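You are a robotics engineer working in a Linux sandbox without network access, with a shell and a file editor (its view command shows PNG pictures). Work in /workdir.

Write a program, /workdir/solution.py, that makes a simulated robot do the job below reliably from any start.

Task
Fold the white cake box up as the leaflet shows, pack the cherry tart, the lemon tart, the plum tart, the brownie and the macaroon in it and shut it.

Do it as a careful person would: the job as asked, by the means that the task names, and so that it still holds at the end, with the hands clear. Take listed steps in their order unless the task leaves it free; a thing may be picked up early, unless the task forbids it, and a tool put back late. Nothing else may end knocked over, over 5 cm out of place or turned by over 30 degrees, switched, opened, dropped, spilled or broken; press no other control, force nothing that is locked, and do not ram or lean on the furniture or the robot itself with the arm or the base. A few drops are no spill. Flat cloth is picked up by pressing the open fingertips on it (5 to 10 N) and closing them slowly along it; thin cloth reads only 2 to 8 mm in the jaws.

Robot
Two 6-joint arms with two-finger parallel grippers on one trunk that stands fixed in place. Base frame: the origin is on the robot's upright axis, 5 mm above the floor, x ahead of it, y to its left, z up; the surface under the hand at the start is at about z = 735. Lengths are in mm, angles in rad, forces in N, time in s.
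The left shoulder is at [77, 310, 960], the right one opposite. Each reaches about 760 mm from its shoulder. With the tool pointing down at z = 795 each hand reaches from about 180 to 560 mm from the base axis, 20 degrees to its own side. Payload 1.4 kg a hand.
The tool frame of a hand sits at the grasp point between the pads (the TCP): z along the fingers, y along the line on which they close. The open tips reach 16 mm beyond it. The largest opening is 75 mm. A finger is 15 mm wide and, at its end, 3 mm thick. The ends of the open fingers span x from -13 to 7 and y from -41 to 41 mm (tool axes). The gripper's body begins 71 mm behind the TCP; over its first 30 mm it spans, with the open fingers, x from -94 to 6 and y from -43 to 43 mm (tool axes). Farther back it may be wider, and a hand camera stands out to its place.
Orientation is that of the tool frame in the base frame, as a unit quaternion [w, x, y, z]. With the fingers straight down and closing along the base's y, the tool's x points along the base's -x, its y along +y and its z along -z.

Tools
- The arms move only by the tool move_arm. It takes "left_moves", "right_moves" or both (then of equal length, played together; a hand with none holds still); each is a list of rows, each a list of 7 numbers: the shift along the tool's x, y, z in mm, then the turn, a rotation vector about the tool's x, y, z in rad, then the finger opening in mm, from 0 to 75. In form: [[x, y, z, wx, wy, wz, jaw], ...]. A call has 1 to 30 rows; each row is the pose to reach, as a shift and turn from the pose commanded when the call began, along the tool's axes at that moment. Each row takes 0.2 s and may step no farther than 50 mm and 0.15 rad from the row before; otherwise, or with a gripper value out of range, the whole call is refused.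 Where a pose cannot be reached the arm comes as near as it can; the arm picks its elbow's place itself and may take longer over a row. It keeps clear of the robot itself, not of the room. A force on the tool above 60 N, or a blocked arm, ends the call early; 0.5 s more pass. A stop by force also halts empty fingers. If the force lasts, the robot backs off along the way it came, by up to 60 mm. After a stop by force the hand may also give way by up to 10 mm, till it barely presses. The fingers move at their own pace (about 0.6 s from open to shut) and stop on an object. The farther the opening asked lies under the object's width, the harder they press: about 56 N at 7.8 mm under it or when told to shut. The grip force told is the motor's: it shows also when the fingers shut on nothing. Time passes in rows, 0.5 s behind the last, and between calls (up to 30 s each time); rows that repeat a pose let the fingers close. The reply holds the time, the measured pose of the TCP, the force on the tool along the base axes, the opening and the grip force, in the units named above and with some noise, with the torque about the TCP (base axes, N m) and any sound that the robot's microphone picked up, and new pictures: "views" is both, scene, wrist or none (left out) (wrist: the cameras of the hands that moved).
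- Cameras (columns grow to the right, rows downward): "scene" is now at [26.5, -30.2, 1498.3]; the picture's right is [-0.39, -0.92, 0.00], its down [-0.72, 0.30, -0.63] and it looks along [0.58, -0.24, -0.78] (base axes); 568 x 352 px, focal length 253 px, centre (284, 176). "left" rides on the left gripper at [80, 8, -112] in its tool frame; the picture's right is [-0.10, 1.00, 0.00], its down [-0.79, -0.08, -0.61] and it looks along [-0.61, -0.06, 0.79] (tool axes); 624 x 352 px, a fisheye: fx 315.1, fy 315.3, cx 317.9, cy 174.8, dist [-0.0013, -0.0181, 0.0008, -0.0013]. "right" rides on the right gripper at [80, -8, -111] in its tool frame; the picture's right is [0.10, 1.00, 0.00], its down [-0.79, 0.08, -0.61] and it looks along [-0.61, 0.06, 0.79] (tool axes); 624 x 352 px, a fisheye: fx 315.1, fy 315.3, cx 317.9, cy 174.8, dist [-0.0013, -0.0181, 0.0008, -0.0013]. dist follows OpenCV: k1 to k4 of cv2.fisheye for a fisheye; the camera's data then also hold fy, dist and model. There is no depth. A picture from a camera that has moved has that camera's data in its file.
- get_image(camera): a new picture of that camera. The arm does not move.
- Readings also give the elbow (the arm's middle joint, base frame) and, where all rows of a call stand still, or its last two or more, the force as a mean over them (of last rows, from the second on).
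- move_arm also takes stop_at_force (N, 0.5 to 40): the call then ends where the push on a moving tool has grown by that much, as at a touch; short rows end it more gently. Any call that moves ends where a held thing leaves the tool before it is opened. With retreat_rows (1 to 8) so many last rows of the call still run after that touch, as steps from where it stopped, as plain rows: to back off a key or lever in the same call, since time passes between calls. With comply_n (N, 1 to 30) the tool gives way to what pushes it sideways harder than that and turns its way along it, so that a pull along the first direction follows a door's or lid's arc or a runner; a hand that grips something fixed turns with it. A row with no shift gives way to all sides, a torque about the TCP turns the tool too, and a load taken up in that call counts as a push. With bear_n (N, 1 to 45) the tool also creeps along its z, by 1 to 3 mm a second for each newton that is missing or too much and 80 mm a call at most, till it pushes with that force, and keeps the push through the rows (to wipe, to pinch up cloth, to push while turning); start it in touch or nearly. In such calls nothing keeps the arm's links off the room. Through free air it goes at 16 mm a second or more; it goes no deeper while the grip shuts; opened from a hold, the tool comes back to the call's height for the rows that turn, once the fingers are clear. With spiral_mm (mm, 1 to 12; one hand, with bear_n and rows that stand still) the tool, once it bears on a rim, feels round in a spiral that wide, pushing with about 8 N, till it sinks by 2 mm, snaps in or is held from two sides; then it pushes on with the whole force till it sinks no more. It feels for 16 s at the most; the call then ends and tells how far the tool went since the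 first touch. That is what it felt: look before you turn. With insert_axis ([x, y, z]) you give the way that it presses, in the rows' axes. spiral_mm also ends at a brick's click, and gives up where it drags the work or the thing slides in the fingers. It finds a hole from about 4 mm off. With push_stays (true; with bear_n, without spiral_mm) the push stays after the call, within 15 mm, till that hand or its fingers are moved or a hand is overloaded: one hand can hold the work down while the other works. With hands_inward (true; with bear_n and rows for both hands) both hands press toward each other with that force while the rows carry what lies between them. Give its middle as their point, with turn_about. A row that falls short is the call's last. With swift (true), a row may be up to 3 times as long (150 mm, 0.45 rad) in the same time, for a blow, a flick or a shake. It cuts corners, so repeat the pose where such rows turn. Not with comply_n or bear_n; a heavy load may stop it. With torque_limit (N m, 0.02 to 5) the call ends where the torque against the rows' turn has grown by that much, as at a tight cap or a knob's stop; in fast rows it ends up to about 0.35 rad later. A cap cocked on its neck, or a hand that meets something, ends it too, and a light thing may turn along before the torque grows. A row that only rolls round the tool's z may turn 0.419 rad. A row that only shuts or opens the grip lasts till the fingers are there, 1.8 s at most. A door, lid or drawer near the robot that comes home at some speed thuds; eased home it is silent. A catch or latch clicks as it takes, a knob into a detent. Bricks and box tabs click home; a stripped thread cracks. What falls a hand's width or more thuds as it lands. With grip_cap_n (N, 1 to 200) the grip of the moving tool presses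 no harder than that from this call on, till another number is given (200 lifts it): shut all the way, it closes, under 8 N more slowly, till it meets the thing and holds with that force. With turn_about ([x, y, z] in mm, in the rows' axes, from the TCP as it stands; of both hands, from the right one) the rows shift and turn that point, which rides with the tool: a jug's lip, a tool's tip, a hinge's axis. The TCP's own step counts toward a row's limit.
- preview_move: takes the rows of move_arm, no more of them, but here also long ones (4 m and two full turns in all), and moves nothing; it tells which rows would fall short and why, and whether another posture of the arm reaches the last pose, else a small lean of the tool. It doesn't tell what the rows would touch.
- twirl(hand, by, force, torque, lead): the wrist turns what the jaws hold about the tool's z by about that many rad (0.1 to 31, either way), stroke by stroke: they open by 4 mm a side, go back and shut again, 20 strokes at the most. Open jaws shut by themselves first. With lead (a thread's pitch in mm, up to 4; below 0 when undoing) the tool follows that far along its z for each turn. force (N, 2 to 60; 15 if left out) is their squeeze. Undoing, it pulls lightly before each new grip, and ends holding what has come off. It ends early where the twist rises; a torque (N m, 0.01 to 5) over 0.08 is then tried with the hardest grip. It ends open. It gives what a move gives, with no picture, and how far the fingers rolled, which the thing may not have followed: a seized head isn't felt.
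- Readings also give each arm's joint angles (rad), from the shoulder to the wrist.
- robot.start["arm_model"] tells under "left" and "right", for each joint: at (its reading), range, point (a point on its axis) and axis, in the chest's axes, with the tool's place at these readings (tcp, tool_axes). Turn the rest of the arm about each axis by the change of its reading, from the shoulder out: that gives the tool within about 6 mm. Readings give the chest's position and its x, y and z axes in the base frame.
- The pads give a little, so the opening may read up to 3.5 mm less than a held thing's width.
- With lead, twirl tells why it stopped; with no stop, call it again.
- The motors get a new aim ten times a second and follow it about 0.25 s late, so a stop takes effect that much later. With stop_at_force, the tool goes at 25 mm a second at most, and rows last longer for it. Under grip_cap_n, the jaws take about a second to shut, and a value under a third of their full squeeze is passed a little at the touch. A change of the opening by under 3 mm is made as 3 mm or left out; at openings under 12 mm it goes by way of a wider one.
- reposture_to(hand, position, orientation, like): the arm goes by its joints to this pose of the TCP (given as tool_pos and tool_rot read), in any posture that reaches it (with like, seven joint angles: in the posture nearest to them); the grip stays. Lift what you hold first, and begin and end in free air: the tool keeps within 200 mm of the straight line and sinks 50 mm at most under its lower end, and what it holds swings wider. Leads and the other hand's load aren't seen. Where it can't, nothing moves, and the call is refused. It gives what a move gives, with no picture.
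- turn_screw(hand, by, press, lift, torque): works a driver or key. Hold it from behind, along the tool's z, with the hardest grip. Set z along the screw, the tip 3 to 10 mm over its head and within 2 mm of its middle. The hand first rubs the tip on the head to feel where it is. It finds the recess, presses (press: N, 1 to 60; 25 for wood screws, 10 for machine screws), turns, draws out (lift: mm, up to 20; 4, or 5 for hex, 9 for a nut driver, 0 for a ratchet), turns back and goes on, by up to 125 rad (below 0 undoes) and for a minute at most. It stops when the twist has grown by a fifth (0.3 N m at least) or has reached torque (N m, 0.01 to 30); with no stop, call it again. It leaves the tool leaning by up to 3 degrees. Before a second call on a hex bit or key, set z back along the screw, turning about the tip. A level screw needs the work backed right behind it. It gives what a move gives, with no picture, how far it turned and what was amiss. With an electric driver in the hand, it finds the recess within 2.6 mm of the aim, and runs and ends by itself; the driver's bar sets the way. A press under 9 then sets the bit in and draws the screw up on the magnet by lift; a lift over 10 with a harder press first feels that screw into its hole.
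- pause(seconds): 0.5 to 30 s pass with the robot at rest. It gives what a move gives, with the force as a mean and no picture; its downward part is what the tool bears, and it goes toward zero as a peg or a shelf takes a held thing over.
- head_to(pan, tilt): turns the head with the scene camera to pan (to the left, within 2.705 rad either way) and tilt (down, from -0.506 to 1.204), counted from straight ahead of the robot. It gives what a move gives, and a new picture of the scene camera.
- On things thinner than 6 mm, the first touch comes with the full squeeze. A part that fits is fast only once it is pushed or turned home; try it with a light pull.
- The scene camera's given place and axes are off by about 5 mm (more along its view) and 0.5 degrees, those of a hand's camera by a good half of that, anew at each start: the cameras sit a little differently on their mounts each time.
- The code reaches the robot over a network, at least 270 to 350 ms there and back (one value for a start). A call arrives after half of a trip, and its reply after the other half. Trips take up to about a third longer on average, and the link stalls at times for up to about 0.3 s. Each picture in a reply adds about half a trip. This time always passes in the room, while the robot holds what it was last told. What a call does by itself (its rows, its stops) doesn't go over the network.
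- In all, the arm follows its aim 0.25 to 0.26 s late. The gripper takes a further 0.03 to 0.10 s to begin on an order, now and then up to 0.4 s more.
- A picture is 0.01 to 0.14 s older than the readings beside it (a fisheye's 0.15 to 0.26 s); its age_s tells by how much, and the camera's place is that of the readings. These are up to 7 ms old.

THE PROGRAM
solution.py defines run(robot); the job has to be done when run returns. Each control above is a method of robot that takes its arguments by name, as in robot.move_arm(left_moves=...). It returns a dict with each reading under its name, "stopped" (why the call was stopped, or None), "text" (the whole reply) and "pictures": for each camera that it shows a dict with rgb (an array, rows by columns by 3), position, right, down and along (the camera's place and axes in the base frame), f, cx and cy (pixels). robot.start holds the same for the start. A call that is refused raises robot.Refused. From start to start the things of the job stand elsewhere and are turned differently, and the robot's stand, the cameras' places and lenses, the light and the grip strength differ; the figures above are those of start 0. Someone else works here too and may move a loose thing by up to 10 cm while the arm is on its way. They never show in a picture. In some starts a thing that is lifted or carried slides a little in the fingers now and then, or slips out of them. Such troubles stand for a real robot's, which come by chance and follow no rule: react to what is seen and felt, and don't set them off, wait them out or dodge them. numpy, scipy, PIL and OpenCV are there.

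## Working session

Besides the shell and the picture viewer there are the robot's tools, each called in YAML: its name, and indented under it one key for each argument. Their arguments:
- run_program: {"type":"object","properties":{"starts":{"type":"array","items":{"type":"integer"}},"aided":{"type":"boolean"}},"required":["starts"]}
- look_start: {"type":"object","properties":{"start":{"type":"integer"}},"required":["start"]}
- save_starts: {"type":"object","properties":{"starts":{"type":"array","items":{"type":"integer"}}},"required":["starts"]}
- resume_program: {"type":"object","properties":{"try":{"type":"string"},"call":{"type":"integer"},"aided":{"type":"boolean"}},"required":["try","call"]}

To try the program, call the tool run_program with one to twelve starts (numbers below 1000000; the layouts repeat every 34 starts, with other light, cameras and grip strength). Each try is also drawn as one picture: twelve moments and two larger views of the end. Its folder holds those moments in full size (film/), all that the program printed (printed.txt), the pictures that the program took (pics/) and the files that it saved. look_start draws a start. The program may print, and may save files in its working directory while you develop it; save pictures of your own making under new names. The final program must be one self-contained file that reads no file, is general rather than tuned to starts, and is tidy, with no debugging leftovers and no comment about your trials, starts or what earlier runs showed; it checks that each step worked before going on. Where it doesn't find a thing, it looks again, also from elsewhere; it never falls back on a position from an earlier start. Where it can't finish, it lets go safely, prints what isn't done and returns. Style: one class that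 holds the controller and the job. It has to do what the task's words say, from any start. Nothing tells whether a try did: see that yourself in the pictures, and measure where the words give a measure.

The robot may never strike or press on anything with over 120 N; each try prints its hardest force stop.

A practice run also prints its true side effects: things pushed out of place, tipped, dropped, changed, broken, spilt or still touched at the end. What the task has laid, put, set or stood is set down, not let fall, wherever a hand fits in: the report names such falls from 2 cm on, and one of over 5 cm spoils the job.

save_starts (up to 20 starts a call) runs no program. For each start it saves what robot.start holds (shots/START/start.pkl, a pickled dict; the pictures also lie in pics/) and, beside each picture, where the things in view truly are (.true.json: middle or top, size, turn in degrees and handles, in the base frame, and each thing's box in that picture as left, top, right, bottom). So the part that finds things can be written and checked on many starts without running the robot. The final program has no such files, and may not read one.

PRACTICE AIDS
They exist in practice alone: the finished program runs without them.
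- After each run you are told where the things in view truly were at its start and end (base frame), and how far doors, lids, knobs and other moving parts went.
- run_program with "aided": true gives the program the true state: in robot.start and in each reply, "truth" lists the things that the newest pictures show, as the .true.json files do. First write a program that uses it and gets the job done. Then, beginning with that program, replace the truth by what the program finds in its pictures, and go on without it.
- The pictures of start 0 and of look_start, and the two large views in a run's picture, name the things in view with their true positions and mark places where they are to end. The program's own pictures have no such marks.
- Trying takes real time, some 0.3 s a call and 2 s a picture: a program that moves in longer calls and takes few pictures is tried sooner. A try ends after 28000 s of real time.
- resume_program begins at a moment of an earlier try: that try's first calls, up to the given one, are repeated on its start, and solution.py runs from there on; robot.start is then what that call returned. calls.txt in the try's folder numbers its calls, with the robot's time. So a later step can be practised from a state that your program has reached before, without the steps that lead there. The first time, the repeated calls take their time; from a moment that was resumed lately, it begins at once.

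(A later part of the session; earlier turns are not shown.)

View /workdir/runs/023_start20/film.png

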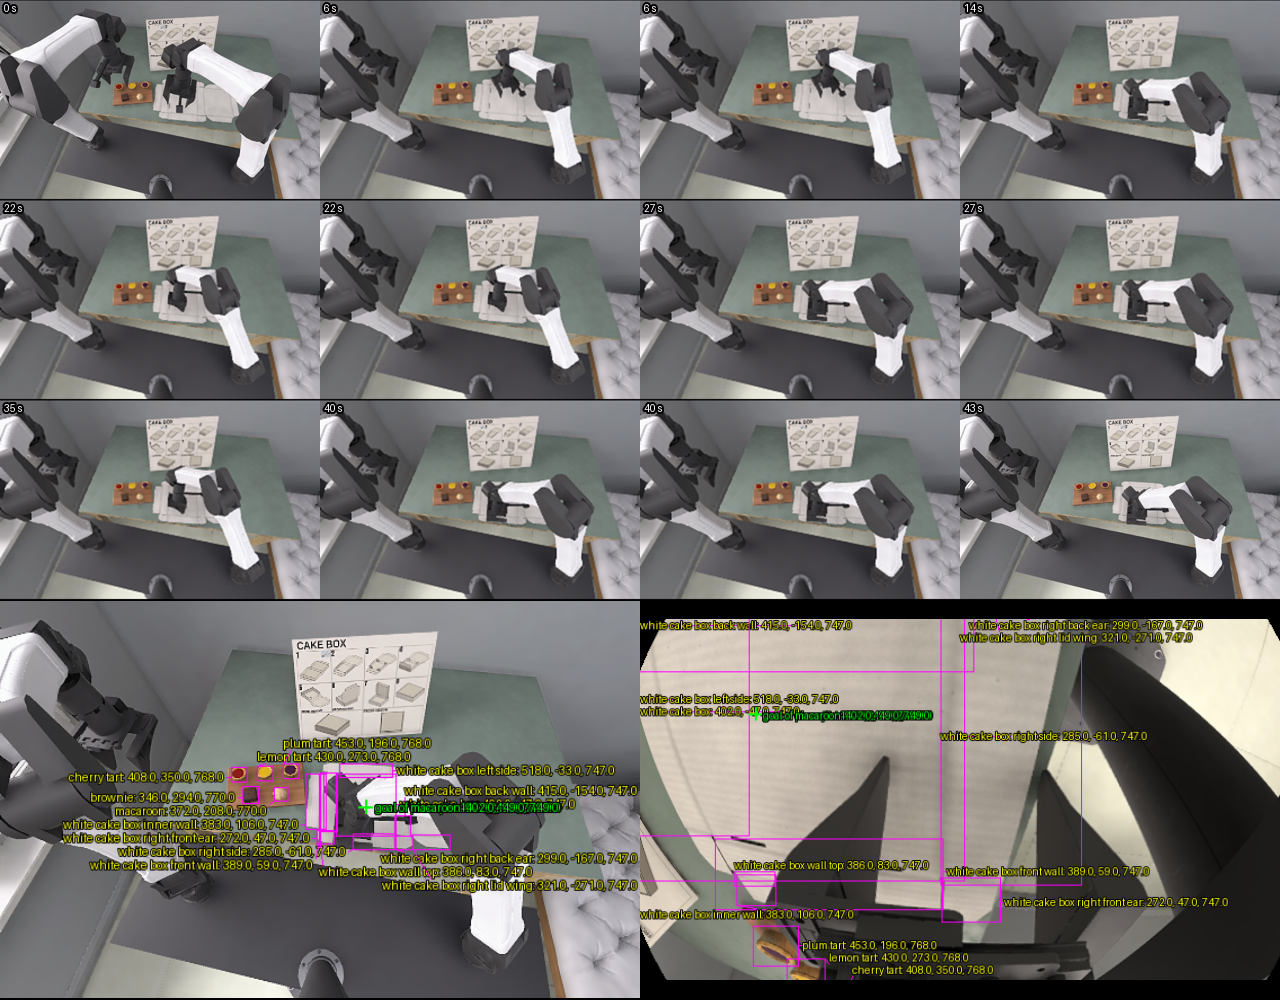

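```bash
cd /workdir && python3 - <<'E'
import re
p=open('dev/p1_arm.py').read()
p=p.replace('''    def clearance(self, hand, way, points):
        """How far the hand and its arm stay from the points, the table's top aside; negative if out of reach."""''','''    def clearance(self, hand, way, points, other=None):
        """How far a hand and its arm stay from the points, the trunk and the other arm (at a waypoint, if given)."""''')
p=p.replace('''        other_parts, other_links = self.arm_points(HANDS[hand == 'left'])
''','''        other_parts, other_links = self.arm_points(OTHER[hand], other and self.solve(OTHER[hand], other.pose, leeway=.1))
''')
p=p.replace('''    def room(self, hand, ways, points):''','''    def room(self, hand, ways, points, other=None):''')
p=p.replace('''self.clearance(hand, way, points) for way in ways))

    def obstacles''','''self.clearance(hand, way, points, other) for way in ways))

    def obstacles''')
p=p.replace('''            if ends[0] is None or ends[1] is None:
                continue
            a, b = (self.solve(hand, M, leeway=.1) for M in ends)
''','''            a, b = (None if M is None else self.solve(hand, M, leeway=.1) for M in ends)
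            if a is None or b is None:
                continue
''')
open('dev/p1_arm.py','w').write(p)
p=open('dev/p0_head.py').read()
p=p.replace("UP = np","OTHER = {'left': 'right', 'right': 'left'}\nUP = np",1)
open('dev/p0_head.py','w').write(p)

p=open('dev/dbg.py').read()
p=p.replace('''    t=-5.5 if a0<8 else 0
''','''    t=-3.5 if a0<8 else 0
''')
p=p.replace('''    roll=[at(t,j,press=press)._replace(jaw=0''','''    if a0<8:
        q=s.solve(h,at(t,wide).pose,.1); dq=(s.solve(h,at(t+1,wide).pose,.1)-q); K=dq@(STIFFNESS*dq)/np.radians(1)/1000; log=[]
        for k in range(7):
            F=np.array(s.reading[h+'_ft_force']); foot=apply(s.tool(h),min([(0.5,k*wide/2,16) for k in(1,-1)],key=lambda p:apply(inverse(C)@s.tool(h),p)[1]))
            share=C[:3,0]@(np.array(s.reading[h+'_moment'])*1000+np.cross(s.tool(h)[:3,3]-foot,[0,0,F[2]]))/(max(F[2],10)*wide); log.append((round(t,1),round(float(share),2)))
            if .25<share<.62 or FAKE(s): break
            t+=float(np.clip((share-.43)*press*wide/1000/min(K,1.2),-2,2)); s.move(**{h:[at(t,wide,press=press)]},hold=2)
        print(f'   K {K:.2f} balance',[(float(a),b) for a,b in log])
    roll=[at(t,j,press=press)._replace(jaw=0''')
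p=p[:p.index('def hold(')]+'''def hold_way(s,uv,R,z=0,f=0): return against(R,apply(s.box(),[*uv,3+z]),UP,0,f)
def hold(s,h,uv,R,press=25):
    w=lambda z,f=0: hold_way(s,uv,R,z,f)
    r=s.travel(h,w(60).pose,0,hold=2,views='wrist'); s.see(r)
    s.move(**{h:[w(6),w(-1)._replace(speed=30),w(0,press)]},speed=100,hold=1)
    return lambda: s.move(**{h:[w(0,4),w(4),w(70)]},speed=120)
def ear_way(s,name,R,a,f=0,out=0):
    su=1 if name[-1]=='R' else -1; sv=-1 if name[0]=='f' else 1
    M=panel(s,name,**{name:a}); return against(R,apply(M,[su*(96.5+22),sv*(83.2+32),-out]),-M[:3,2],20,f)
def ear_plan(s,name,top=118):
    pts=s.obstacles(False); out=[]; sv=-1 if name[0]=='f' else 1; su=1 if name[-1]=='R' else -1
    for h in HANDS:
        c=apply(s.box(),[su*90,sv*100,0]); P=[]
        for lean in (0,15,30,-15):
            for roll in range(-90,91,30):
                R=s.downward(h,c,roll,lean); ways=[ear_way(s,name,R,0,0,8),ear_way(s,name,R,60,2),ear_way(s,name,R,top,3)]
                e=min(s.ease(h,w) for w in ways)
                if e>5: P.append((abs(lean)/10+abs(roll)/90-min(e,30)/30,R,ways,(lean,roll)))
        H=[]; g=OTHER[h]
        for uv in ((-su*40,-sv*45),(0,-sv*45),(su*30,-sv*45),(-su*50,0)):
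            for lean in (0,15,30,42):
                for roll in (0,45,-45,90,-90):
                    R=s.downward(g,apply(s.box(),[*uv,0]),roll,lean); w=hold_way(s,uv,R,0,20)
                    if s.ease(g,w)>5: H.append((abs(lean-15)/20+abs(roll)/90,uv,R,w,(lean,roll)))
        pairs=sorted(((p[0]+q[0],i,j) for i,p in enumerate(P) for j,q in enumerate(H)))
        side=s.box_points(); side=side[side[:,2]>s.x[2]+8]; okH={}
        for c,i,j in pairs[:400]:
            if j not in okH: okH[j]=s.clearance(g,H[j][3],side,Way(PARK[h]))
            if okH[j]>6 and s.room(h,P[i][2],pts,H[j][3])>8: out.append((c,h,P[i][1],H[j][1],H[j][2],P[i][3],H[j][4])); break
    out.sort(key=lambda o:o[0]); print(name,'plan',[(round(o[0],1),o[1],o[5],o[3],o[6]) for o in out]); return out[0][1:5]
def ear(s,name,top=118):
    h,R,uv,RH=ear_plan(s,name,top); w=lambda *a: ear_way(s,name,R,*a)
    s.travel(h,PARK[h]); up=hold(s,OTHER[h],uv,RH,20)
    r=s.travel(h,pose(p=[0,0,35])@w(0,0,8).pose,0,hold=2,views='wrist'); s.see(r)
    r=s.move(**{h:[w(0,0,8)]+[w(a,1+a/60) for a in np.linspace(0,top,9)]},speed=60,hold=5,views='wrist'); print(s.ncall,name,'at',s.tangles(),s.tbox(),s.box()[:3,:3].T@s.reading[h+'_ft_force'])
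    back=w(62,0,3)
    r=s.move(**{h:[w(90),back,Way(pose(p=[0,0,45])@back.pose)]},speed=100,hold=2,views='wrist'); s.truth_angles(); s.loosen(2,1); s.see(r); print('   ->',s.tangles(),s.tbox())
    up()
'''+p[p.index('def choose('):]
p=p.replace("s.truth.setdefault(name,{})['now']=s.angle(name); s.tt[name]=0","s.truth.setdefault(name,{})['now']=s.angle(name); s.tt[name]=0")
open('dev/dbg.py','w').write(p)
E
cat > dev/exp.py <<'E'
def exp(s):
    s.truth_init(); Dev.quiet=True
    s.travel('left',PARK['left'])
    calib(s,'right')
    for name,most in (('sideR',32),('sideL',32)):
        f,al=choose(s,'right',name,41,(-50,-25,0,25,50),most)
        for k in range(5):
            a=s.angle(name); rise(s,'right',name,41,f,al,88+most,most=most if a>24 else 25,press=24,wait=4*(a>24))
            if s.angle(name)>55: break
    s.travel('right',PARK['right']); calib(s,'left'); s.travel('left',PARK['left'])
    for name in ('fearR','fearL','bearR','bearL'): ear(s,name)
    s.travel('right',PARK['right']); s.travel('left',PARK['left'])
    s.move(left=[s.goal['left']],views='both'); print(s.ncall,s.tangles())
E
dev/mk.sh && time python3 dev/fake.py 5 17 2>&1 | grep -v "roll to\|->\|fit" | cut -c1-200
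```

```text
sideR choice [(np.float64(28.975714387622816), -1, -50), (np.float64(19.466969242461687), -1, -25)]
   K 2.17 balance [(-3.5, 0.03)]
sideL choice [(np.float64(60.0), 1, 0), (np.float64(60.0), -1, 0)]
   K 15.34 balance [(-3.5, -0.03)]
fearR plan []
Traceback (most recent call last):
  File "/workdir/solution.py", line 750, in run
    try: exp(s)
         ~~~^^^
  File "/workdir/solution.py", line 859, in exp
    for name in ('fearR','fearL','bearR','bearL'): ear(s,name)
                                                   ~~~^^^^^^^^
  File "/workdir/solution.py", line 835, in ear
    h,R,uv,RH=ear_plan(s,name,top); w=lambda *a: ear_way(s,name,R,*a)
              ~~~~~~~~^^^^^^^^^^^^
  File "/workdir/solution.py", line 833, in ear_plan
    out.sort(key=lambda o:o[0]); print(name,'plan',[(round(o[0],1),o[1],o[5],o[3],o[6]) for o in out]); return out[0][1:5]
                                                                                                               ~~~^^^
IndexError: list index out of range
== start 5 time 112
sideR choice [(np.float64(-3.042835866012126), 1, 0), (np.float64(-2.368932754287755), 1, 25)]
   K 1.71 balance [(-3.5, 0.06)]
sideL choice [(np.float64(60.0), 1, 0), (np.float64(60.0), -1, 0)]
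   K 7.96 balance [(-3.5, 0.01)]
fearR plan []
Traceback (most recent call last):
  File "/workdir/solution.py", line 750, in run
    try: exp(s)
         ~~~^^^
  File "/workdir/solution.py", line 859, in exp
    for name in ('fearR','fearL','bearR','bearL'): ear(s,name)
                                                   ~~~^^^^^^^^
  File "/workdir/solution.py", line 835, in ear
    h,R,uv,RH=ear_plan(s,name,top); w=lambda *a: ear_way(s,name,R,*a)
              ~~~~~~~~^^^^^^^^^^^^
  File "/workdir/solution.py", line 833, in ear_plan
    out.sort(key=lambda o:o[0]); print(name,'plan',[(round(o[0],1),o[1],o[5],o[3],o[6]) for o in out]); return out[0][1:5]
                                                                                                               ~~~^^^
IndexError: list index out of range
== start 17 time 111
real	0m5.638s
user	0m5.800s
sys	0m0.045s
```

```bash
cd /workdir && cat > /tmp/a.py <<'E'
import sys; sys.path.insert(0,'/workdir'); sys.path.insert(0,'/workdir/dev')
import numpy as np, solution as S, fake
from solution import *
s=Dev(fake.Fake(5)); s.truth_init(); s.loosen(sideR=(66,1),sideL=(66,1))
s.travel('left',PARK['left']); s.travel('right',PARK['right'])
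name='fearR'; su=1; sv=-1; top=118
pts=s.obstacles(False); side=s.box_points(); side=side[side[:,2]>s.x[2]+8]
for h in HANDS:
    c=apply(s.box(),[su*90,sv*100,0]); g=OTHER[h]
    print(h,'push')
    for lean in (0,15,30,-15):
        print(lean,[int(min(s.ease(h,w) for w in [ear_way(s,name,R,0,0,8),ear_way(s,name,R,60,2),ear_way(s,name,R,top,3)])) for R in [s.downward(h,c,roll,lean) for roll in range(-90,91,30)]])
    for uv in ((-40,45),(0,45)):
      for lean in (0,15,30,42):
        ws=[hold_way(s,uv,s.downward(g,apply(s.box(),[*uv,0]),roll,lean),0,20) for roll in (0,45,-45,90,-90)]
        print(' hold',g,uv,lean,[(int(s.ease(g,w)),int(s.clearance(g,w,side,Way(PARK[h])))) for w in ws])
E
python3 /tmp/a.py
```

```text
left push
0 [103, 65, -1000, -1000, -1000, -1000, 86]
15 [153, 242, 222, 209, 206, 232, 133]
30 [155, 292, 311, 313, 300, 276, 134]
-15 [-1000, -1000, -1000, -1000, -1000, -1000, -1000]
 hold right (-40, 45) 0 [(168, 12), (182, 13), (182, 18), (167, 42), (167, 42)]
 hold right (-40, 45) 15 [(293, 32), (298, 31), (298, 34), (169, 51), (169, 52)]
 hold right (-40, 45) 30 [(246, 19), (230, 22), (230, 29), (170, 53), (170, 53)]
 hold right (-40, 45) 42 [(172, -2), (161, 6), (161, 12), (134, 43), (134, 40)]
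 hold right (0, 45) 0 [(210, 36), (221, 35), (221, 41), (170, 50), (170, 53)]
 hold right (0, 45) 15 [(293, 49), (275, 47), (275, 42), (173, 45), (173, 41)]
 hold right (0, 45) 30 [(190, 26), (176, 29), (176, 24), (140, 33), (140, 28)]
 hold right (0, 45) 42 [(121, -1), (111, 15), (111, 3), (86, 15), (86, 10)]
right push
0 [153, 203, 222, 220, 222, 226, 151]
15 [103, 120, 137, 146, 148, 143, 122]
30 [28, 42, 57, 66, 69, 66, 48]
-15 [130, 126, 120, 115, 118, 125, 135]
 hold left (-40, 45) 0 [(-1000, -1000), (-1000, -1000), (-1000, -1000), (-1000, -1000), (-1000, -1000)]
 hold left (-40, 45) 15 [(-1000, -1000), (-1000, -1000), (-1000, -1000), (-1000, -1000), (-1000, -1000)]
 hold left (-40, 45) 30 [(-1000, -1000), (-1000, -1000), (-1000, -1000), (33, 11), (33, 27)]
 hold left (-40, 45) 42 [(102, 41), (139, 27), (139, 27), (154, 6), (154, 16)]
 hold left (0, 45) 0 [(-1000, -1000), (-1000, -1000), (-1000, -1000), (-1000, -1000), (-1000, -1000)]
 hold left (0, 45) 15 [(-1000, -1000), (-1000, -1000), (-1000, -1000), (-1000, -1000), (-1000, -1000)]
 hold left (0, 45) 30 [(-1000, -1000), (-1000, -1000), (-1000, -1000), (106, 31), (106, 10)]
 hold left (0, 45) 42 [(153, 30), (182, 12), (182, 35), (155, 21), (155, -3)]
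```

```bash
cd /workdir && cat >> /tmp/a.py <<'E'
print('----')
h='left';g='right'; c=apply(s.box(),[su*90,sv*100,0])
for lean,roll in ((15,0),(15,60),(30,0),(15,-60)):
    R=s.downward(h,c,roll,lean); w=ear_way(s,name,R,top,3); H=hold_way(s,(-40,45),s.downward(g,apply(s.box(),[-40,45,0]),0,15),0,20)
    parts,links=s.arm_points(h,s.solve(h,w.pose)); op,ol=s.arm_points(g,s.solve(g,H.pose))
    print(lean,roll,[int(cdist(a,b).min()) for a,b in((links,ol),(links,op),(parts,ol),(parts,op))],s.clearance(h,w,pts,H),s.clearance(h,ear_way(s,name,R,0,0,8),pts,H),w.pose[:3,3],H.pose[:3,3],s.solve(h,w.pose))
E
python3 /tmp/a.py | sed -n '/----/,$p'
```

```text
----
15 0 [140, 120, 94, 19] -30.943185436171785 0.9879728896560209 [ 329.4 -119.3  801.1] [ 475.9 -206.3  769.6] [ 1.   1.   1.1  0.8  1.6 -0. ]
15 60 [159, 121, 92, 24] -25.492514726284863 -35.56123398614943 [ 328.4 -129.2  799. ] [ 475.9 -206.3  769.6] [0.9 0.9 1.2 0.7 1.5 1. ]
30 0 [192, 160, 108, 44] -5.002004226665804 -12.101812750040438 [ 326.6 -122.3  798.4] [ 475.9 -206.3  769.6] [ 1.   0.7  1.6  0.3  1.6 -0. ]
15 -60 [160, 152, 126, 24] -25.394731414002887 -19.165647024194953 [ 329.2 -116.9  801.5] [ 475.9 -206.3  769.6] [ 1.1  0.9  1.3  0.7  1.6 -1. ]
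```

```bash
cd /workdir && cat > dev/an5.py <<'E'
import sys; sys.path.insert(0,'/workdir'); sys.path.insert(0,'/workdir/dev')
import numpy as np, solution as S, fake
from solution import *
s=Dev(fake.Fake(5))
def dense(name):
    o=np.array(PANELS[name][3]); g=np.stack(np.meshgrid(np.arange(o[:,0].min()+.1,o[:,0].max(),1.5),np.arange(o[:,1].min()+.1,o[:,1].max(),1.5)),-1).reshape(-1,2); g=g[inside(o,g)]
    return np.r_[np.c_[g,0*g[:,0]],np.c_[g,0*g[:,0]+3]]
E_,S_=dense('fearR'),dense('sideR'); S_=S_[S_[:,1]<-20]
def pts(sig,a):
    x=s.x.copy(); x[CREASE['sideR']]=sig; x[CREASE['fearR']]=a; P=s.panel_poses(x); return apply(P['fearR'],E_),apply(P['sideR'],S_)
H=s.hulls[0]
def frame(P,psi,flip,tilt):
    # y: closing direction from the inner finger to the outer, origin on the inner pad's tip; tool x = -flip*x
    return pose(about(UP,psi-90)@about([1,0,0],tilt),[*P,3])
def fd(F,flip,p,y0,sg):
    l=apply(inverse(F),p); t=np.c_[-flip*l[:,0]+.5,sg*(l[:,1]-y0),16-l[:,2]]
    return (t@H[:,:3].T+H[:,3]).max(1).min()
def touch(F,flip,p):
    l=apply(inverse(F),p); x=-flip*l[:,0]; m=(x<6)&(x>-6-.97*l[:,2])&(l[:,2]>0)
    if not m.any(): return -1,0
    k=np.argmax(np.where(m,l[:,1],-99)); return l[k,1],k
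for flip in (1,-1):
  print('flip',flip,'camera toward',np.round(about(UP,-90-90)@[-flip,0,0]))
  for tilt in (5,12):
    best=[]
    for pu in range(62,90,3):
        for pv in range(-70,-44,3):
            for psi in range(-65,-10,5):
                F=frame((pu,pv),psi,flip,tilt); c=[]
                for sig in (58,70):
                    e,w=pts(sig,0); c+=[fd(F,flip,e,75,1),fd(F,flip,np.r_[e,w],0,-1),fd(F,flip,w,75,1), 75-touch(F,flip,e)[0]]
                best.append((round(min(c),1),pu,pv,psi))
    best.sort(reverse=True); print(' tilt',tilt,best[:6])
E
python3 dev/an5.py
```

```text
flip 1 camera toward [1. 0. 0.]
 tilt 5 [(np.float64(16.3), 74, -67, -15), (np.float64(16.3), 74, -70, -15), (np.float64(16.1), 74, -64, -15), (np.float64(15.3), 74, -61, -15), (np.float64(14.8), 74, -70, -20), (np.float64(14.8), 71, -70, -15)]
 tilt 12 [(np.float64(15.0), 74, -70, -15), (np.float64(14.3), 74, -67, -15), (np.float64(13.5), 74, -64, -15), (np.float64(13.4), 77, -46, -15), (np.float64(13.4), 77, -49, -15), (np.float64(13.4), 77, -52, -15)]
flip -1 camera toward [-1. -0.  0.]
 tilt 5 [(np.float64(16.8), 71, -49, -15), (np.float64(16.8), 71, -52, -15), (np.float64(16.8), 71, -55, -15), (np.float64(16.8), 71, -58, -15), (np.float64(16.8), 71, -61, -15), (np.float64(16.8), 71, -64, -15)]
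 tilt 12 [(np.float64(16.0), 71, -58, -15), (np.float64(16.0), 71, -61, -15), (np.float64(16.0), 71, -64, -15), (np.float64(16.0), 71, -67, -15), (np.float64(16.0), 71, -70, -15), (np.float64(15.6), 71, -55, -15)]
```

```bash
cd /workdir && python3 - <<'E'
src=open('dev/an5.py').read(); exec(src[:src.index('for flip in (1,-1):')])
for flip in (1,-1):
  for P,p0,p1,tilt in (((72,-58),-35,-112,6),((74,-54),-35,-105,6)):
    for sig in (64,):
      print('flip',flip,P,p0,p1,'sig',sig)
      for a in (0,15,30,50,70,90,105,118):
        psi=p0+(p1-p0)*a/118; F=frame(P,psi,flip,tilt); e,w=pts(sig,a); j,k=touch(F,flip,e)
        print(f'  a {a} psi {psi:.0f} jaw {j:.1f} radius {-83.2-E_[k,1]:.0f} h {E_[k,0]-96.5:.0f} inner-ear {fd(F,flip,e,0,-1):.1f} inner-side {fd(F,flip,w,0,-1):.1f} outer-side {fd(F,flip,w,j,1):.1f}')
E
```

```text
flip 1 (72, -58) -35 -112 sig 64
  a 0 psi -35 jaw 72.7 radius 37 h 36 inner-ear 35.3 inner-side 14.4 outer-side 19.3
  a 15 psi -45 jaw 72.1 radius 45 h 32 inner-ear 35.6 inner-side 13.9 outer-side 20.1
  a 30 psi -55 jaw 69.3 radius 52 h 27 inner-ear 34.8 inner-side 13.7 outer-side 20.2
  a 50 psi -68 jaw 59.8 radius 52 h 27 inner-ear 32.2 inner-side 13.9 outer-side 19.8
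  a 70 psi -81 jaw 47.1 radius 52 h 27 inner-ear 27.9 inner-side 15.6 outer-side 17.4
  a 90 psi -94 jaw 32.0 radius 52 h 27 inner-ear 22.1 inner-side 17.1 outer-side 18.9
  a 105 psi -104 jaw 19.9 radius 28 h 3 inner-ear 16.6 inner-side 14.6 outer-side 19.0
  a 118 psi -112 jaw 12.2 radius 31 h 3 inner-ear 5.5 inner-side 13.4 outer-side 17.7
flip 1 (74, -54) -35 -105 sig 64
  a 0 psi -35 jaw 72.3 radius 34 h 38 inner-ear 35.9 inner-side 13.3 outer-side 18.2
  a 15 psi -44 jaw 72.1 radius 42 h 33 inner-ear 36.9 inner-side 12.4 outer-side 18.6
  a 30 psi -53 jaw 69.6 radius 49 h 29 inner-ear 36.9 inner-side 12.0 outer-side 17.9
  a 50 psi -65 jaw 61.3 radius 52 h 27 inner-ear 35.6 inner-side 12.2 outer-side 16.0
  a 70 psi -77 jaw 49.4 radius 52 h 27 inner-ear 32.7 inner-side 13.2 outer-side 14.0
  a 90 psi -88 jaw 35.6 radius 37 h 36 inner-ear 28.4 inner-side 15.2 outer-side 14.6
  a 105 psi -97 jaw 25.0 radius 25 h 5 inner-ear 19.2 inner-side 14.2 outer-side 17.1
  a 118 psi -105 jaw 17.7 radius 28 h 3 inner-ear 9.4 inner-side 12.7 outer-side 16.9
flip -1 (72, -58) -35 -112 sig 64
  a 0 psi -35 jaw 58.9 radius 12 h 38 inner-ear 35.3 inner-side 10.1 outer-side 5.4
  a 15 psi -45 jaw 62.0 radius 21 h 38 inner-ear 35.6 inner-side 5.1 outer-side 10.0
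  a 30 psi -55 jaw 61.8 radius 28 h 38 inner-ear 34.8 inner-side 1.3 outer-side 12.7
  a 50 psi -68 jaw 56.6 radius 37 h 36 inner-ear 32.2 inner-side -2.5 outer-side 13.4
  a 70 psi -81 jaw 46.0 radius 45 h 32 inner-ear 27.9 inner-side -5.2 outer-side 10.8
  a 90 psi -94 jaw 31.7 radius 49 h 29 inner-ear 22.1 inner-side -6.8 outer-side 5.8
  a 105 psi -104 jaw 19.9 radius 21 h 3 inner-ear 16.6 inner-side -6.3 outer-side 1.4
  a 118 psi -112 jaw 13.1 radius 21 h 5 inner-ear 5.5 inner-side -6.4 outer-side 1.2
flip -1 (74, -54) -35 -105 sig 64
  a 0 psi -35 jaw 56.1 radius 6 h 38 inner-ear 35.9 inner-side 9.4 outer-side 2.0
  a 15 psi -44 jaw 60.1 radius 15 h 38 inner-ear 36.9 inner-side 5.2 outer-side 6.6
  a 30 psi -53 jaw 60.9 radius 22 h 38 inner-ear 36.9 inner-side 0.6 outer-side 9.3
  a 50 psi -65 jaw 57.6 radius 31 h 38 inner-ear 35.6 inner-side -2.9 outer-side 10.1
  a 70 psi -77 jaw 48.7 radius 40 h 35 inner-ear 32.7 inner-side -5.6 outer-side 7.3
  a 90 psi -88 jaw 35.8 radius 36 h 38 inner-ear 28.4 inner-side -6.7 outer-side 2.0
  a 105 psi -97 jaw 28.1 radius 7 h 38 inner-ear 19.2 inner-side -6.6 outer-side 0.5
  a 118 psi -105 jaw 21.2 radius 9 h 35 inner-ear 9.4 inner-side -6.8 outer-side -0.5
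```

```bash
cd /workdir && python3 - <<'E'
src=open('dev/an5.py').read(); exec(src[:src.index('for flip in (1,-1):')])
for flip,P,p0,p1,tilt in ((1,(72,-58),-22,-112,6),(-1,(60,-56),-30,-102,6),(-1,(62,-60),-30,-108,6)):
    for sig in (70,):
      print('flip',flip,P,p0,p1,'sig',sig)
      for a,k in ((0,0),(0,.14),(30,.35),(60,.58),(90,.8),(105,.91),(118,1)):
        psi=p0+(p1-p0)*k; F=frame(P,psi,flip,tilt); e,w=pts(sig,a); j,k=touch(F,flip,e)
        print(f'  a {a} psi {psi:.0f} jaw {j:.1f} radius {-83.2-E_[k,1]:.0f} h {E_[k,0]-96.5:.0f} inner-ear {fd(F,flip,e,0,-1):.1f} inner-side {fd(F,flip,w,0,-1):.1f} outer-side {fd(F,flip,w,j,1):.1f}')
E
```

```text
flip 1 (72, -58) -22 -112 sig 70
  a 0 psi -22 jaw 58.1 radius 25 h 38 inner-ear 32.4 inner-side 16.2 outer-side 8.2
  a 0 psi -35 jaw 69.9 radius 37 h 36 inner-ear 34.9 inner-side 14.4 outer-side 19.4
  a 30 psi -54 jaw 65.6 radius 49 h 29 inner-ear 34.7 inner-side 13.4 outer-side 18.2
  a 60 psi -74 jaw 52.3 radius 52 h 27 inner-ear 30.1 inner-side 14.5 outer-side 17.8
  a 90 psi -94 jaw 31.9 radius 52 h 27 inner-ear 22.0 inner-side 16.9 outer-side 18.9
  a 105 psi -104 jaw 20.5 radius 40 h 35 inner-ear 16.9 inner-side 14.5 outer-side 19.2
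  a 118 psi -112 jaw 12.6 radius 30 h 3 inner-ear 6.9 inner-side 13.4 outer-side 17.7
flip -1 (60, -56) -30 -102 sig 70
  a 0 psi -30 jaw 65.1 radius 9 h 38 inner-ear 45.5 inner-side 18.8 outer-side 3.2
  a 0 psi -40 jaw 73.7 radius 22 h 38 inner-ear 45.9 inner-side 13.3 outer-side 13.2
  a 30 psi -55 jaw 71.4 radius 36 h 38 inner-ear 43.0 inner-side 4.8 outer-side 16.1
  a 60 psi -72 jaw 56.0 radius 45 h 32 inner-ear 36.4 inner-side 0.2 outer-side 10.5
  a 90 psi -88 jaw 34.1 radius 10 h 38 inner-ear 27.1 inner-side -2.8 outer-side 1.3
  a 105 psi -96 jaw 25.5 radius 13 h 38 inner-ear 15.0 inner-side -3.7 outer-side 1.2
  a 118 psi -102 jaw 17.6 radius 15 h 38 inner-ear 4.2 inner-side -4.1 outer-side 1.6
flip -1 (62, -60) -30 -108 sig 70
  a 0 psi -30 jaw 62.9 radius 12 h 38 inner-ear 41.8 inner-side 17.1 outer-side 4.7
  a 0 psi -41 jaw 72.6 radius 27 h 38 inner-ear 41.7 inner-side 10.6 outer-side 16.4
  a 30 psi -57 jaw 67.4 radius 37 h 36 inner-ear 38.0 inner-side 3.0 outer-side 17.6
  a 60 psi -75 jaw 52.4 radius 48 h 30 inner-ear 30.4 inner-side -1.7 outer-side 13.8
  a 90 psi -92 jaw 29.1 radius 52 h 27 inner-ear 20.3 inner-side -4.6 outer-side 4.3
  a 105 psi -101 jaw 18.2 radius 12 h 38 inner-ear 12.2 inner-side -5.2 outer-side 0.7
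  a 118 psi -108 jaw 10.6 radius 12 h 38 inner-ear 1.3 inner-side -5.2 outer-side 0.4
```

```bash
cd /workdir && python3 - <<'E'
p=open('dev/p3_fold.py').read()
p=p.replace('''def astride(frame, flip, inset, tilt, jaw, height=0., press=0.):''','''def astride(frame, flip, inset, tilt, jaw, height=0., press=0., pitch=0.):''')
p=p.replace('''        R = about([1, 0, 0], tilt)
        foot = np.array([0, -inset - 2.5, CARD + height])''','''        R = about([1, 0, 0], tilt) @ about([0, 1, 0], -flip * pitch)
        foot = np.array([0, -inset - 2.5, CARD + height + .1 * abs(pitch)])''')
open('dev/p3_fold.py','w').write(p)
p=open('dev/dbg.py').read()
a=p.index('def ear_way('); b=p.index('def choose(')
p=p[:a]+'''EARPATH={1:((72,58),0,[(22,75),(35,71),(54,65),(74,52),(94,32),(104,20),(113,10)]),-1:((60,57),12,[(36,75),(42,72),(56,69),(73,54),(90,32),(100,21),(110,10)])}
def ear_ways(s,name,kind,pitch=None,press=14):
    su=1 if name[-1]=='R' else -1; sv=-1 if name[0]=='f' else 1; (pu,pv),p0,path=EARPATH[kind]
    def at(psi,jaw,height=0,press=0):
        y=np.array([su*np.cos(np.radians(psi)),sv*np.sin(np.radians(psi)),0])
        return s.astride(s.box()@pose(np.array([np.cross(y,UP),y,UP]).T,[su*pu,sv*pv,0]),-kind*su*sv,-2.5,6,jaw,height,press,p0 if pitch is None else pitch)
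    return at,path
def ear(s,h,name):
    pts=s.obstacles(False); opts=[]
    for kind in (1,-1):
        for pitch in EARPATH[kind][1]+np.array([0,10,-10,20]):
            at,path=ear_ways(s,name,kind,pitch); opts.append((round(s.room(h,[at(*path[0],55),at(*path[0],0,14),at(*path[3],0,14),at(*path[-1],0,14)],pts)),kind,int(pitch)))
    opts.sort(key=lambda o:-min(o[0],20)+abs(o[2]-EARPATH[o[1]][1])/3); print(name,opts[:3]); _,kind,pitch=opts[0]
    at,path=ear_ways(s,name,kind,pitch)
    r=s.travel(h,at(*path[0],60).pose,75,hold=2,views='wrist',grip=200); s.see(r)
    s.move(**{h:[at(*path[0],5),at(*path[0],-1)._replace(speed=30),at(*path[0],0,14)]},speed=80,hold=1)
    r=s.move(**{h:[at(psi,jaw,0,14) for psi,jaw in np.transpose([np.interp(np.arange(0,6.1,.25),range(7),c) for c in np.transpose(path)])]},speed=60,hold=4,grip=8,views='wrist')
    print(s.ncall,name,'at',s.tangles(),s.tbox(),'w',s.reading[h+'_gripper_width'],'g',s.reading[h+'_grasp_force'],s.box()[:3,:3].T@s.reading[h+'_ft_force'])
    r=s.move(**{h:[at(94,45,0,14),at(75,70,0,8),at(70,75,3),at(70,75,60)]},speed=80,hold=2,grip=200,views='wrist'); s.truth_angles()
    if FAKE(s): s.loosen(**{name:(62,1)}); s.truth.setdefault(name,{})['now']=62; s.tt[name]=0
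    s.loosen(2,1); s.see(r); print('   ->',s.tangles(),s.tbox())
'''+p[b:]
open('dev/dbg.py','w').write(p)
E
cat > dev/exp.py <<'E'
def exp(s):
    s.truth_init(); Dev.quiet=True
    s.travel('left',PARK['left'])
    calib(s,'right')
    for name,most in (('sideR',32),('sideL',32)):
        f,al=choose(s,'right',name,41,(-50,-25,0,25,50),most)
        for k in range(5):
            a=s.angle(name); rise(s,'right',name,41,f,al,88+most,most=most if a>24 else 25,press=24,wait=4*(a>24))
            if s.angle(name)>55: break
    for name in ('fearR','fearL','bearR','bearL'): ear(s,'right',name)
    s.travel('right',PARK['right']); calib(s,'left'); s.travel('left',PARK['left'])
    s.move(left=[s.goal['left']],views='both'); print(s.ncall,s.tangles())
E
dev/mk.sh && time python3 dev/fake.py 5 2>&1 | grep -v "roll to\|->\|fit" | cut -c1-200
```

```text
sideR choice [(np.float64(28.975714387622816), -1, -50), (np.float64(19.466969242461687), -1, -25)]
   K 2.17 balance [(-3.5, 0.03)]
sideL choice [(np.float64(60.0), 1, 0), (np.float64(60.0), -1, 0)]
   K 15.34 balance [(-3.5, -0.03)]
fearR [(58, 1, 0), (25, 1, 10), (60, 1, -10)]
30 fearR at sideR=72 sideL=72 box[427, -176, 751] y-161 t0 w 10.0 g 0.0 [0.4 1.  0. ]
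fearL [(60, -1, 12), (60, -1, 22), (60, -1, 2)]
34 fearL at sideR=72 fearR=62 sideL=72 box[427, -176, 751] y-161 t0 w 10.0 g 0.0 [0.4 1.  0. ]
bearR [(60, 1, 0), (60, 1, 10), (60, 1, -10)]
38 bearR at sideR=72 fearR=62 sideL=72 fearL=62 box[427, -176, 751] y-161 t0 w 10.0 g 0.0 [0.4 1.  0. ]
bearL [(60, -1, 12), (60, -1, 22), (60, -1, 2)]
42 bearL at sideR=72 fearR=62 bearR=62 sideL=72 fearL=62 box[427, -176, 751] y-161 t0 w 10.0 g 0.0 [0.4 1.  0. ]
50 sideR=72 fearR=62 bearR=62 sideL=72 fearL=62
== start 5 time 183
real	0m1.545s
user	0m1.675s
sys	0m0.050s
```

```bash
cd /workdir && python3 - <<'E'
p=open('dev/dbg.py').read()
p=p.replace("t+=float(np.clip((share-.43)*press*wide/1000/min(K,1.2),-2,2));","gain=gain/2 if k and (share-.43)*(log[-2][1]-.43)<0 else gain; t+=float(np.clip((share-.43)*gain,-2,2));")
p=p.replace("; log=[]\n","; log=[]; gain=press*wide/1000/min(K,1.0)\n")
open('dev/dbg.py','w').write(p)
E
dev/mk.sh && python3 dev/fake.py 5 2>&1 | tail -2
```

```text
50 sideR=72 fearR=62 bearR=62 sideL=72 fearL=62
== start 5 time 183
```

run_program:
  starts: [5]
  aided: true

```text
start 5: the program ran to its end; ended at 243 s after 66 calls; force stops 0; side effects: none; picture: runs/024_start5/film.png
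truly, at the start (base frame, mm): white cake box middle [427.0, -176.0, 751.0], turned -161.0 degrees; cherry tart middle [368.0, 200.0, 773.0], turned 180.0 degrees; white cake box inside top [427.0, -177.0, 753.0], turned -161.0 degrees; lemon tart middle [448.0, 199.0, 773.0], turned -143.0 degrees; plum tart middle [528.0, 198.0, 773.0], turned -106.0 degrees; brownie middle [403.0, 125.0, 774.0], turned -172.0 degrees; macaroon middle [493.0, 124.0, 774.0], turned 180.0 degrees; white cake box right front ear middle [281.0, -111.0, 751.0], turned to 0.0 degrees (shut 90.0, open 0.0); white cake box wall top middle [384.0, -52.0, 751.0], turned to -0.0 degrees (shut 90.0, open 0.0); white cake box inner wall middle [376.0, -30.0, 751.0], turned to 0.0 degrees (shut 90.0, open 0.0); white cake box front wall middle [392.0, -74.0, 751.0], turned to -0.0 degrees (shut 90.0, open 0.0); white cake box right side middle [316.0, -214.0, 751.0], turned to 0.0 degrees (shut 90.0, open 0.0); white cake box right back ear middle [351.0, -315.0, 751.0], turned to 0.0 degrees (shut 90.0, open 0.0); white cake box left front ear middle [502.0, -35.0, 751.0], turned to 0.0 degrees (shut 90.0, open 0.0); white cake box back wall middle [462.0, -277.0, 751.0], turned to -0.0 degrees (shut 90.0, open 0.0); white cake box left side middle [537.0, -138.0, 751.0], turned to 0.0 degrees (shut 90.0, open 0.0)
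truly, at the end (base frame, mm): white cake box middle [406.0, -171.0, 752.0], turned -156.0 degrees; cherry tart middle [368.0, 200.0, 773.0], turned 180.0 degrees; white cake box inside top [407.0, -173.0, 753.0], turned -156.0 degrees; lemon tart middle [448.0, 199.0, 773.0], turned -143.0 degrees; plum tart middle [528.0, 198.0, 773.0], turned -106.0 degrees; brownie middle [403.0, 125.0, 774.0], turned -172.0 degrees; macaroon middle [493.0, 124.0, 774.0], turned 180.0 degrees; white cake box right lid wing middle [396.0, -408.0, 752.0], turned to 0.0 degrees (shut 90.0, open 0.0); white cake box right back ear middle [365.0, -295.0, 779.0], turned to 58.0 degrees (shut 90.0, open 0.0); white cake box right side middle [310.0, -215.0, 770.0], turned to 61.8 degrees (shut 90.0, open 0.0); white cake box lid middle [493.0, -362.0, 751.0], turned to 0.0 degrees (shut 90.0, open 0.0); white cake box lid flap middle [533.0, -450.0, 752.0], turned to 0.0 degrees (shut 90.0, open 0.0); white cake box back wall middle [451.0, -269.0, 751.0], turned to -0.0 degrees (shut 90.0, open 0.0); white cake box right front ear middle [288.0, -120.0, 780.0], turned to 61.4 degrees (shut 90.0, open 0.0); cooling board middle [448.0, 162.0, 756.0], turned -90.0 degrees
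truly, parts that move: white cake box right front ear turns from 90 (shut) to 0 (open) degrees: 0 at the start, 0 to 115.2 on the way, 61.4 at the end; white cake box wall top turns from 90 (shut) to 0 (open) degrees: -0 at the start, -0 to -0 on the way, -0 at the end; white cake box inner wall turns from 90 (shut) to 0 (open) degrees: 0 at the start, 0 to 0 on the way, -0 at the end; white cake box front wall turns from 90 (shut) to 0 (open) degrees: -0 at the start, -0 to 0.4 on the way, 0.2 at the end; white cake box right side turns from 90 (shut) to 0 (open) degrees: 0 at the start, 0 to 118.7 on the way, 61.8 at the end; white cake box right back ear turns from 90 (shut) to 0 (open) degrees: 0 at the start, 0 to 111 on the way, 58 at the end; white cake box left front ear turns from 90 (shut) to 0 (open) degrees: 0 at the start, -0.5 to 105.3 on the way, 54.5 at the end; white cake box back wall turns from 90 (shut) to 0 (open) degrees: -0 at the start, -0 to 0.1 on the way, -0 at the end
(np.float64(60.0), 1, 0), (np.float64(60.0), -1, 0)]
   K 16.76 balance [(-3.5, 1.01), (-2.5, -0.03), (-2.9, 1.03), (-2.6, -0.02), (-2.7, 0.95), (-2.6, -0.03), (-2.7, -0.02)]
 32 roll to 47[0.91] Mx 0.15: in [-28.1   4.8] out [27.1 31.3] tilt 25.6 pitch 0.6 w 61.2 g 13.4 F [ 0.4  2.2 24.7] sideR=65 sideL=46 
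    -> sideR=65 sideL=19 box[429, -176, 752] y-161 t0
 35 roll to 64[0.89] Mx 0.36: in [-29.8   4.8] out [22.3 28.6] tilt 24.5 pitch 0.6 w 57.3 g 10.7 F [ 0.2  1.1 25.2] sideR=65 sideL=64 
    -> sideR=65 sideL=25 box[429, -176, 752] y-161 t0
 38 roll to 85[0.68] Mx 0.41: in [-47.1 -20.1] out [-7.   3.5] tilt 30.4 pitch 1.3 w 46.5 g 8.2 F [-0.7  2.9 23.2] sideR=65 sideL=85 
    -> sideR=65 sideL=39 box[429, -176, 752] y-161 t0
 42 roll to 116[1.00] Mx 0.03: in [-34.4  -5.9] out [-17.1   3.6] tilt 28.7 pitch 0.6 w 19.7 g 3.2 F [ 0.6  2.7 24.3] sideR=65 sideL=134 
   fit [147.7 177.4] box [ 431.8 -175.1  749.4] -161.2
    -> sideR=65 sideL=78 fearL=-0 bearL=-0 box[429, -176, 752] y-161 t0
fearR [(59, 1, 0), (30, 1, 10), (60, 1, -10)]
   fit [141.9 173.9] box [ 429.8 -173.5  749.4] -161.3
47 fearR at sideR=72 fearR=115 sideL=78 fearL=-0 box[425, -182, 751] y-166 t0 w 11.3 g 0.0 [ 0.7 -0.  16. ]
   -> sideR=63 fearR=62 sideL=78 fearL=-0 box[426, -185, 752] y-166 t0
fearL [(60, -1, 12), (60, -1, 22), (60, -1, 2)]
   fit [142.1 171.8] box [ 428.  -180.6  749.4] -165.7
51 fearL at sideR=63 fearR=62 sideL=86 fearL=105 bearL=-0 box[426, -183, 751] y-166 t0 w 9.9 g 0.1 [-1.9 -1.8 15.5]
   fit [148.2 174.7] box [ 428.2 -181.5  749.4] -166.4
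   -> sideR=63 fearR=62 sideL=75 fearL=55 bearL=-0 box[427, -187, 752] y-166 t0
bearR [(60, 1, 0), (59, 1, 10), (60, 1, -10)]
   fit [114.2 141.2] box [ 427.1 -183.1  749.4] -166.4
55 bearR at sideR=75 fearR=62 bearR=111 sideL=75 bearL=-0 box[406, -177, 751] y-155 t0 w 10.8 g 0.1 [ 1.5  0.8 15.5]
   fit [ 22.  279.1] box [ 428.1 -181.7  749.4] -165.8
   -> sideR=62 fearR=62 bearR=58 sideL=75 bearL=-0 box[406, -172, 752] y-156 t0
bearL [(60, -1, 12), (60, -1, 22), (60, -1, 2)]
   fit [ 21.  152.7] box [ 427.7 -181.5  749.4] -165.9
59 bearL at sideR=62 bearR=58 sideL=75 fearL=55 bearL=-0 box[408, -174, 751] y-156 t0 w 8.5 g 0.1 [ 1.1  1.1 15.1]
   fit [ 14. 192.] box [ 426.7 -181.8  749.4] -166.3
   -> sideR=62 bearR=58 sideL=75 bearL=-0 box[406, -171, 752] y-156 t0
tips False [-0. -0.  0.]
   fit [ 39.6 214.9] box [ 426.5 -181.4  749.4] -166.3
   fit [ 65.3 219. ] box [ 426.4 -181.3  749.4] -166.2
66 sideR=62 fearR=61 bearR=58
```

```bash
cd /workdir && head -32 runs/024_start5/printed.txt | cut -c1-210; ls runs/024_start5/pics | tr '\n' ' '
```

```text
tips True [-0.4 -1.2  1.9]
sideR choice [(np.float64(28.475347838732574), -1, -50), (np.float64(18.836550782969994), -1, -25)]
   K 2.18 balance [(-3.5, 0.88), (-2.7, 0.64), (-2.3, 0.06), (-2.7, 0.74), (-2.5, 0.52)]
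 10 roll to 47[0.96] Mx -0.07: in [-28.2   6.3] out [27.7 32.5] tilt 25.2 pitch 1.6 w 61.7 g 14.9 F [ 0.1  1.8 29. ] sideR=47 
    -> sideR=20 box[425, -177, 752] y-161 t0
 13 roll to 65[0.90] Mx -0.08: in [-26.1   6.2] out [23.9 29.6] tilt 25.1 pitch 1.0 w 55.2 g 9.4 F [-2.4  2.3 28.6] sideR=62 
    -> sideR=29 box[425, -177, 752] y-161 t0
 16 roll to 92[0.62] Mx 0.21: in [-27.2   6.1] out [ 4.7 26.5] tilt 32.6 pitch 0.7 w 37.9 g 1.1 F [-2.2 -3.4 27.1] sideR=98 
    -> sideR=51 box[427, -176, 752] y-161 t0
 20 roll to 120[0.94] Mx -0.36: in [-26.7   6. ] out [-6.3 18.9] tilt 32.2 pitch 0.7 w 24.2 g 0.1 F [-0.7  5.  28.4] sideR=119 
    -> sideR=65 box[427, -176, 752] y-161 t0
sideL choice [(np.float64(60.0), 1, 0), (np.float64(60.0), -1, 0)]
   K 16.76 balance [(-3.5, 1.01), (-2.5, -0.03), (-2.9, 1.03), (-2.6, -0.02), (-2.7, 0.95), (-2.6, -0.03), (-2.7, -0.02)]
 32 roll to 47[0.91] Mx 0.15: in [-28.1   4.8] out [27.1 31.3] tilt 25.6 pitch 0.6 w 61.2 g 13.4 F [ 0.4  2.2 24.7] sideR=65 sideL=46 
    -> sideR=65 sideL=19 box[429, -176, 752] y-161 t0
 35 roll to 64[0.89] Mx 0.36: in [-29.8   4.8] out [22.3 28.6] tilt 24.5 pitch 0.6 w 57.3 g 10.7 F [ 0.2  1.1 25.2] sideR=65 sideL=64 
    -> sideR=65 sideL=25 box[429, -176, 752] y-161 t0
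 38 roll to 85[0.68] Mx 0.41: in [-47.1 -20.1] out [-7.   3.5] tilt 30.4 pitch 1.3 w 46.5 g 8.2 F [-0.7  2.9 23.2] sideR=65 sideL=85 
    -> sideR=65 sideL=39 box[429, -176, 752] y-161 t0
 42 roll to 116[1.00] Mx 0.03: in [-34.4  -5.9] out [-17.1   3.6] tilt 28.7 pitch 0.6 w 19.7 g 3.2 F [ 0.6  2.7 24.3] sideR=65 sideL=134 
   fit [147.7 177.4] box [ 431.8 -175.1  749.4] -161.2
    -> sideR=65 sideL=78 fearL=-0 bearL=-0 box[429, -176, 752] y-161 t0
fearR [(59, 1, 0), (30, 1, 10), (60, 1, -10)]
   fit [141.9 173.9] box [ 429.8 -173.5  749.4] -161.3
47 fearR at sideR=72 fearR=115 sideL=78 fearL=-0 box[425, -182, 751] y-166 t0 w 11.3 g 0.0 [ 0.7 -0.  16. ]
   -> sideR=63 fearR=62 sideL=78 fearL=-0 box[426, -185, 752] y-166 t0
fearL [(60, -1, 12), (60, -1, 22), (60, -1, 2)]
   fit [142.1 171.8] box [ 428.  -180.6  749.4] -165.7
51 fearL at sideR=63 fearR=62 sideL=86 fearL=105 bearL=-0 box[426, -183, 751] y-166 t0 w 9.9 g 0.1 [-1.9 -1.8 15.5]
   fit [148.2 174.7] box [ 428.2 -181.5  749.4] -166.4
   -> sideR=63 fearR=62 sideL=75 fearL=55 bearL=-0 box[427, -187, 752] y-166 t0
bearR [(60, 1, 0), (59, 1, 10), (60, 1, -10)]
000_left.json 000_left.png 000_right.json 000_right.png 000_scene.json 000_scene.png 002_right.json 002_right.png 003_right.json 003_right.png 005_right.json 005_right.png 013_right.json 013_right.png 015_right.json 015_right.png 018_right.json 018_right.png 019_right.json 019_right.png 022_right.json 022_right.png 026_right.json 026_right.png 029_right.json 029_right.png 033_right.json 033_right.png 034_right.json 034_right.png 046_right.json 046_right.png 048_right.json 048_right.png 051_right.json 051_right.png 052_right.json 052_right.png 055_right.json 055_right.png 058_right.json 058_right.png 061_right.json 061_right.png 064_right.json 064_right.png 066_right.json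 066_right.png 069_right.json 069_right.png 070_right.json 070_right.png 072_right.json 072_right.png 074_right.json 074_right.png 076_right.json 076_right.png 077_right.json 077_right.png 080_right.json 080_right.png 081_right.json 081_right.png 083_right.json 083_right.png 085_right.json 085_right.png 087_right.json 087_right.png 091_left.json 091_left.png 092_left.json 092_left.png 095_left.json 095_left.png 095_scene.json 095_scene.png 
```

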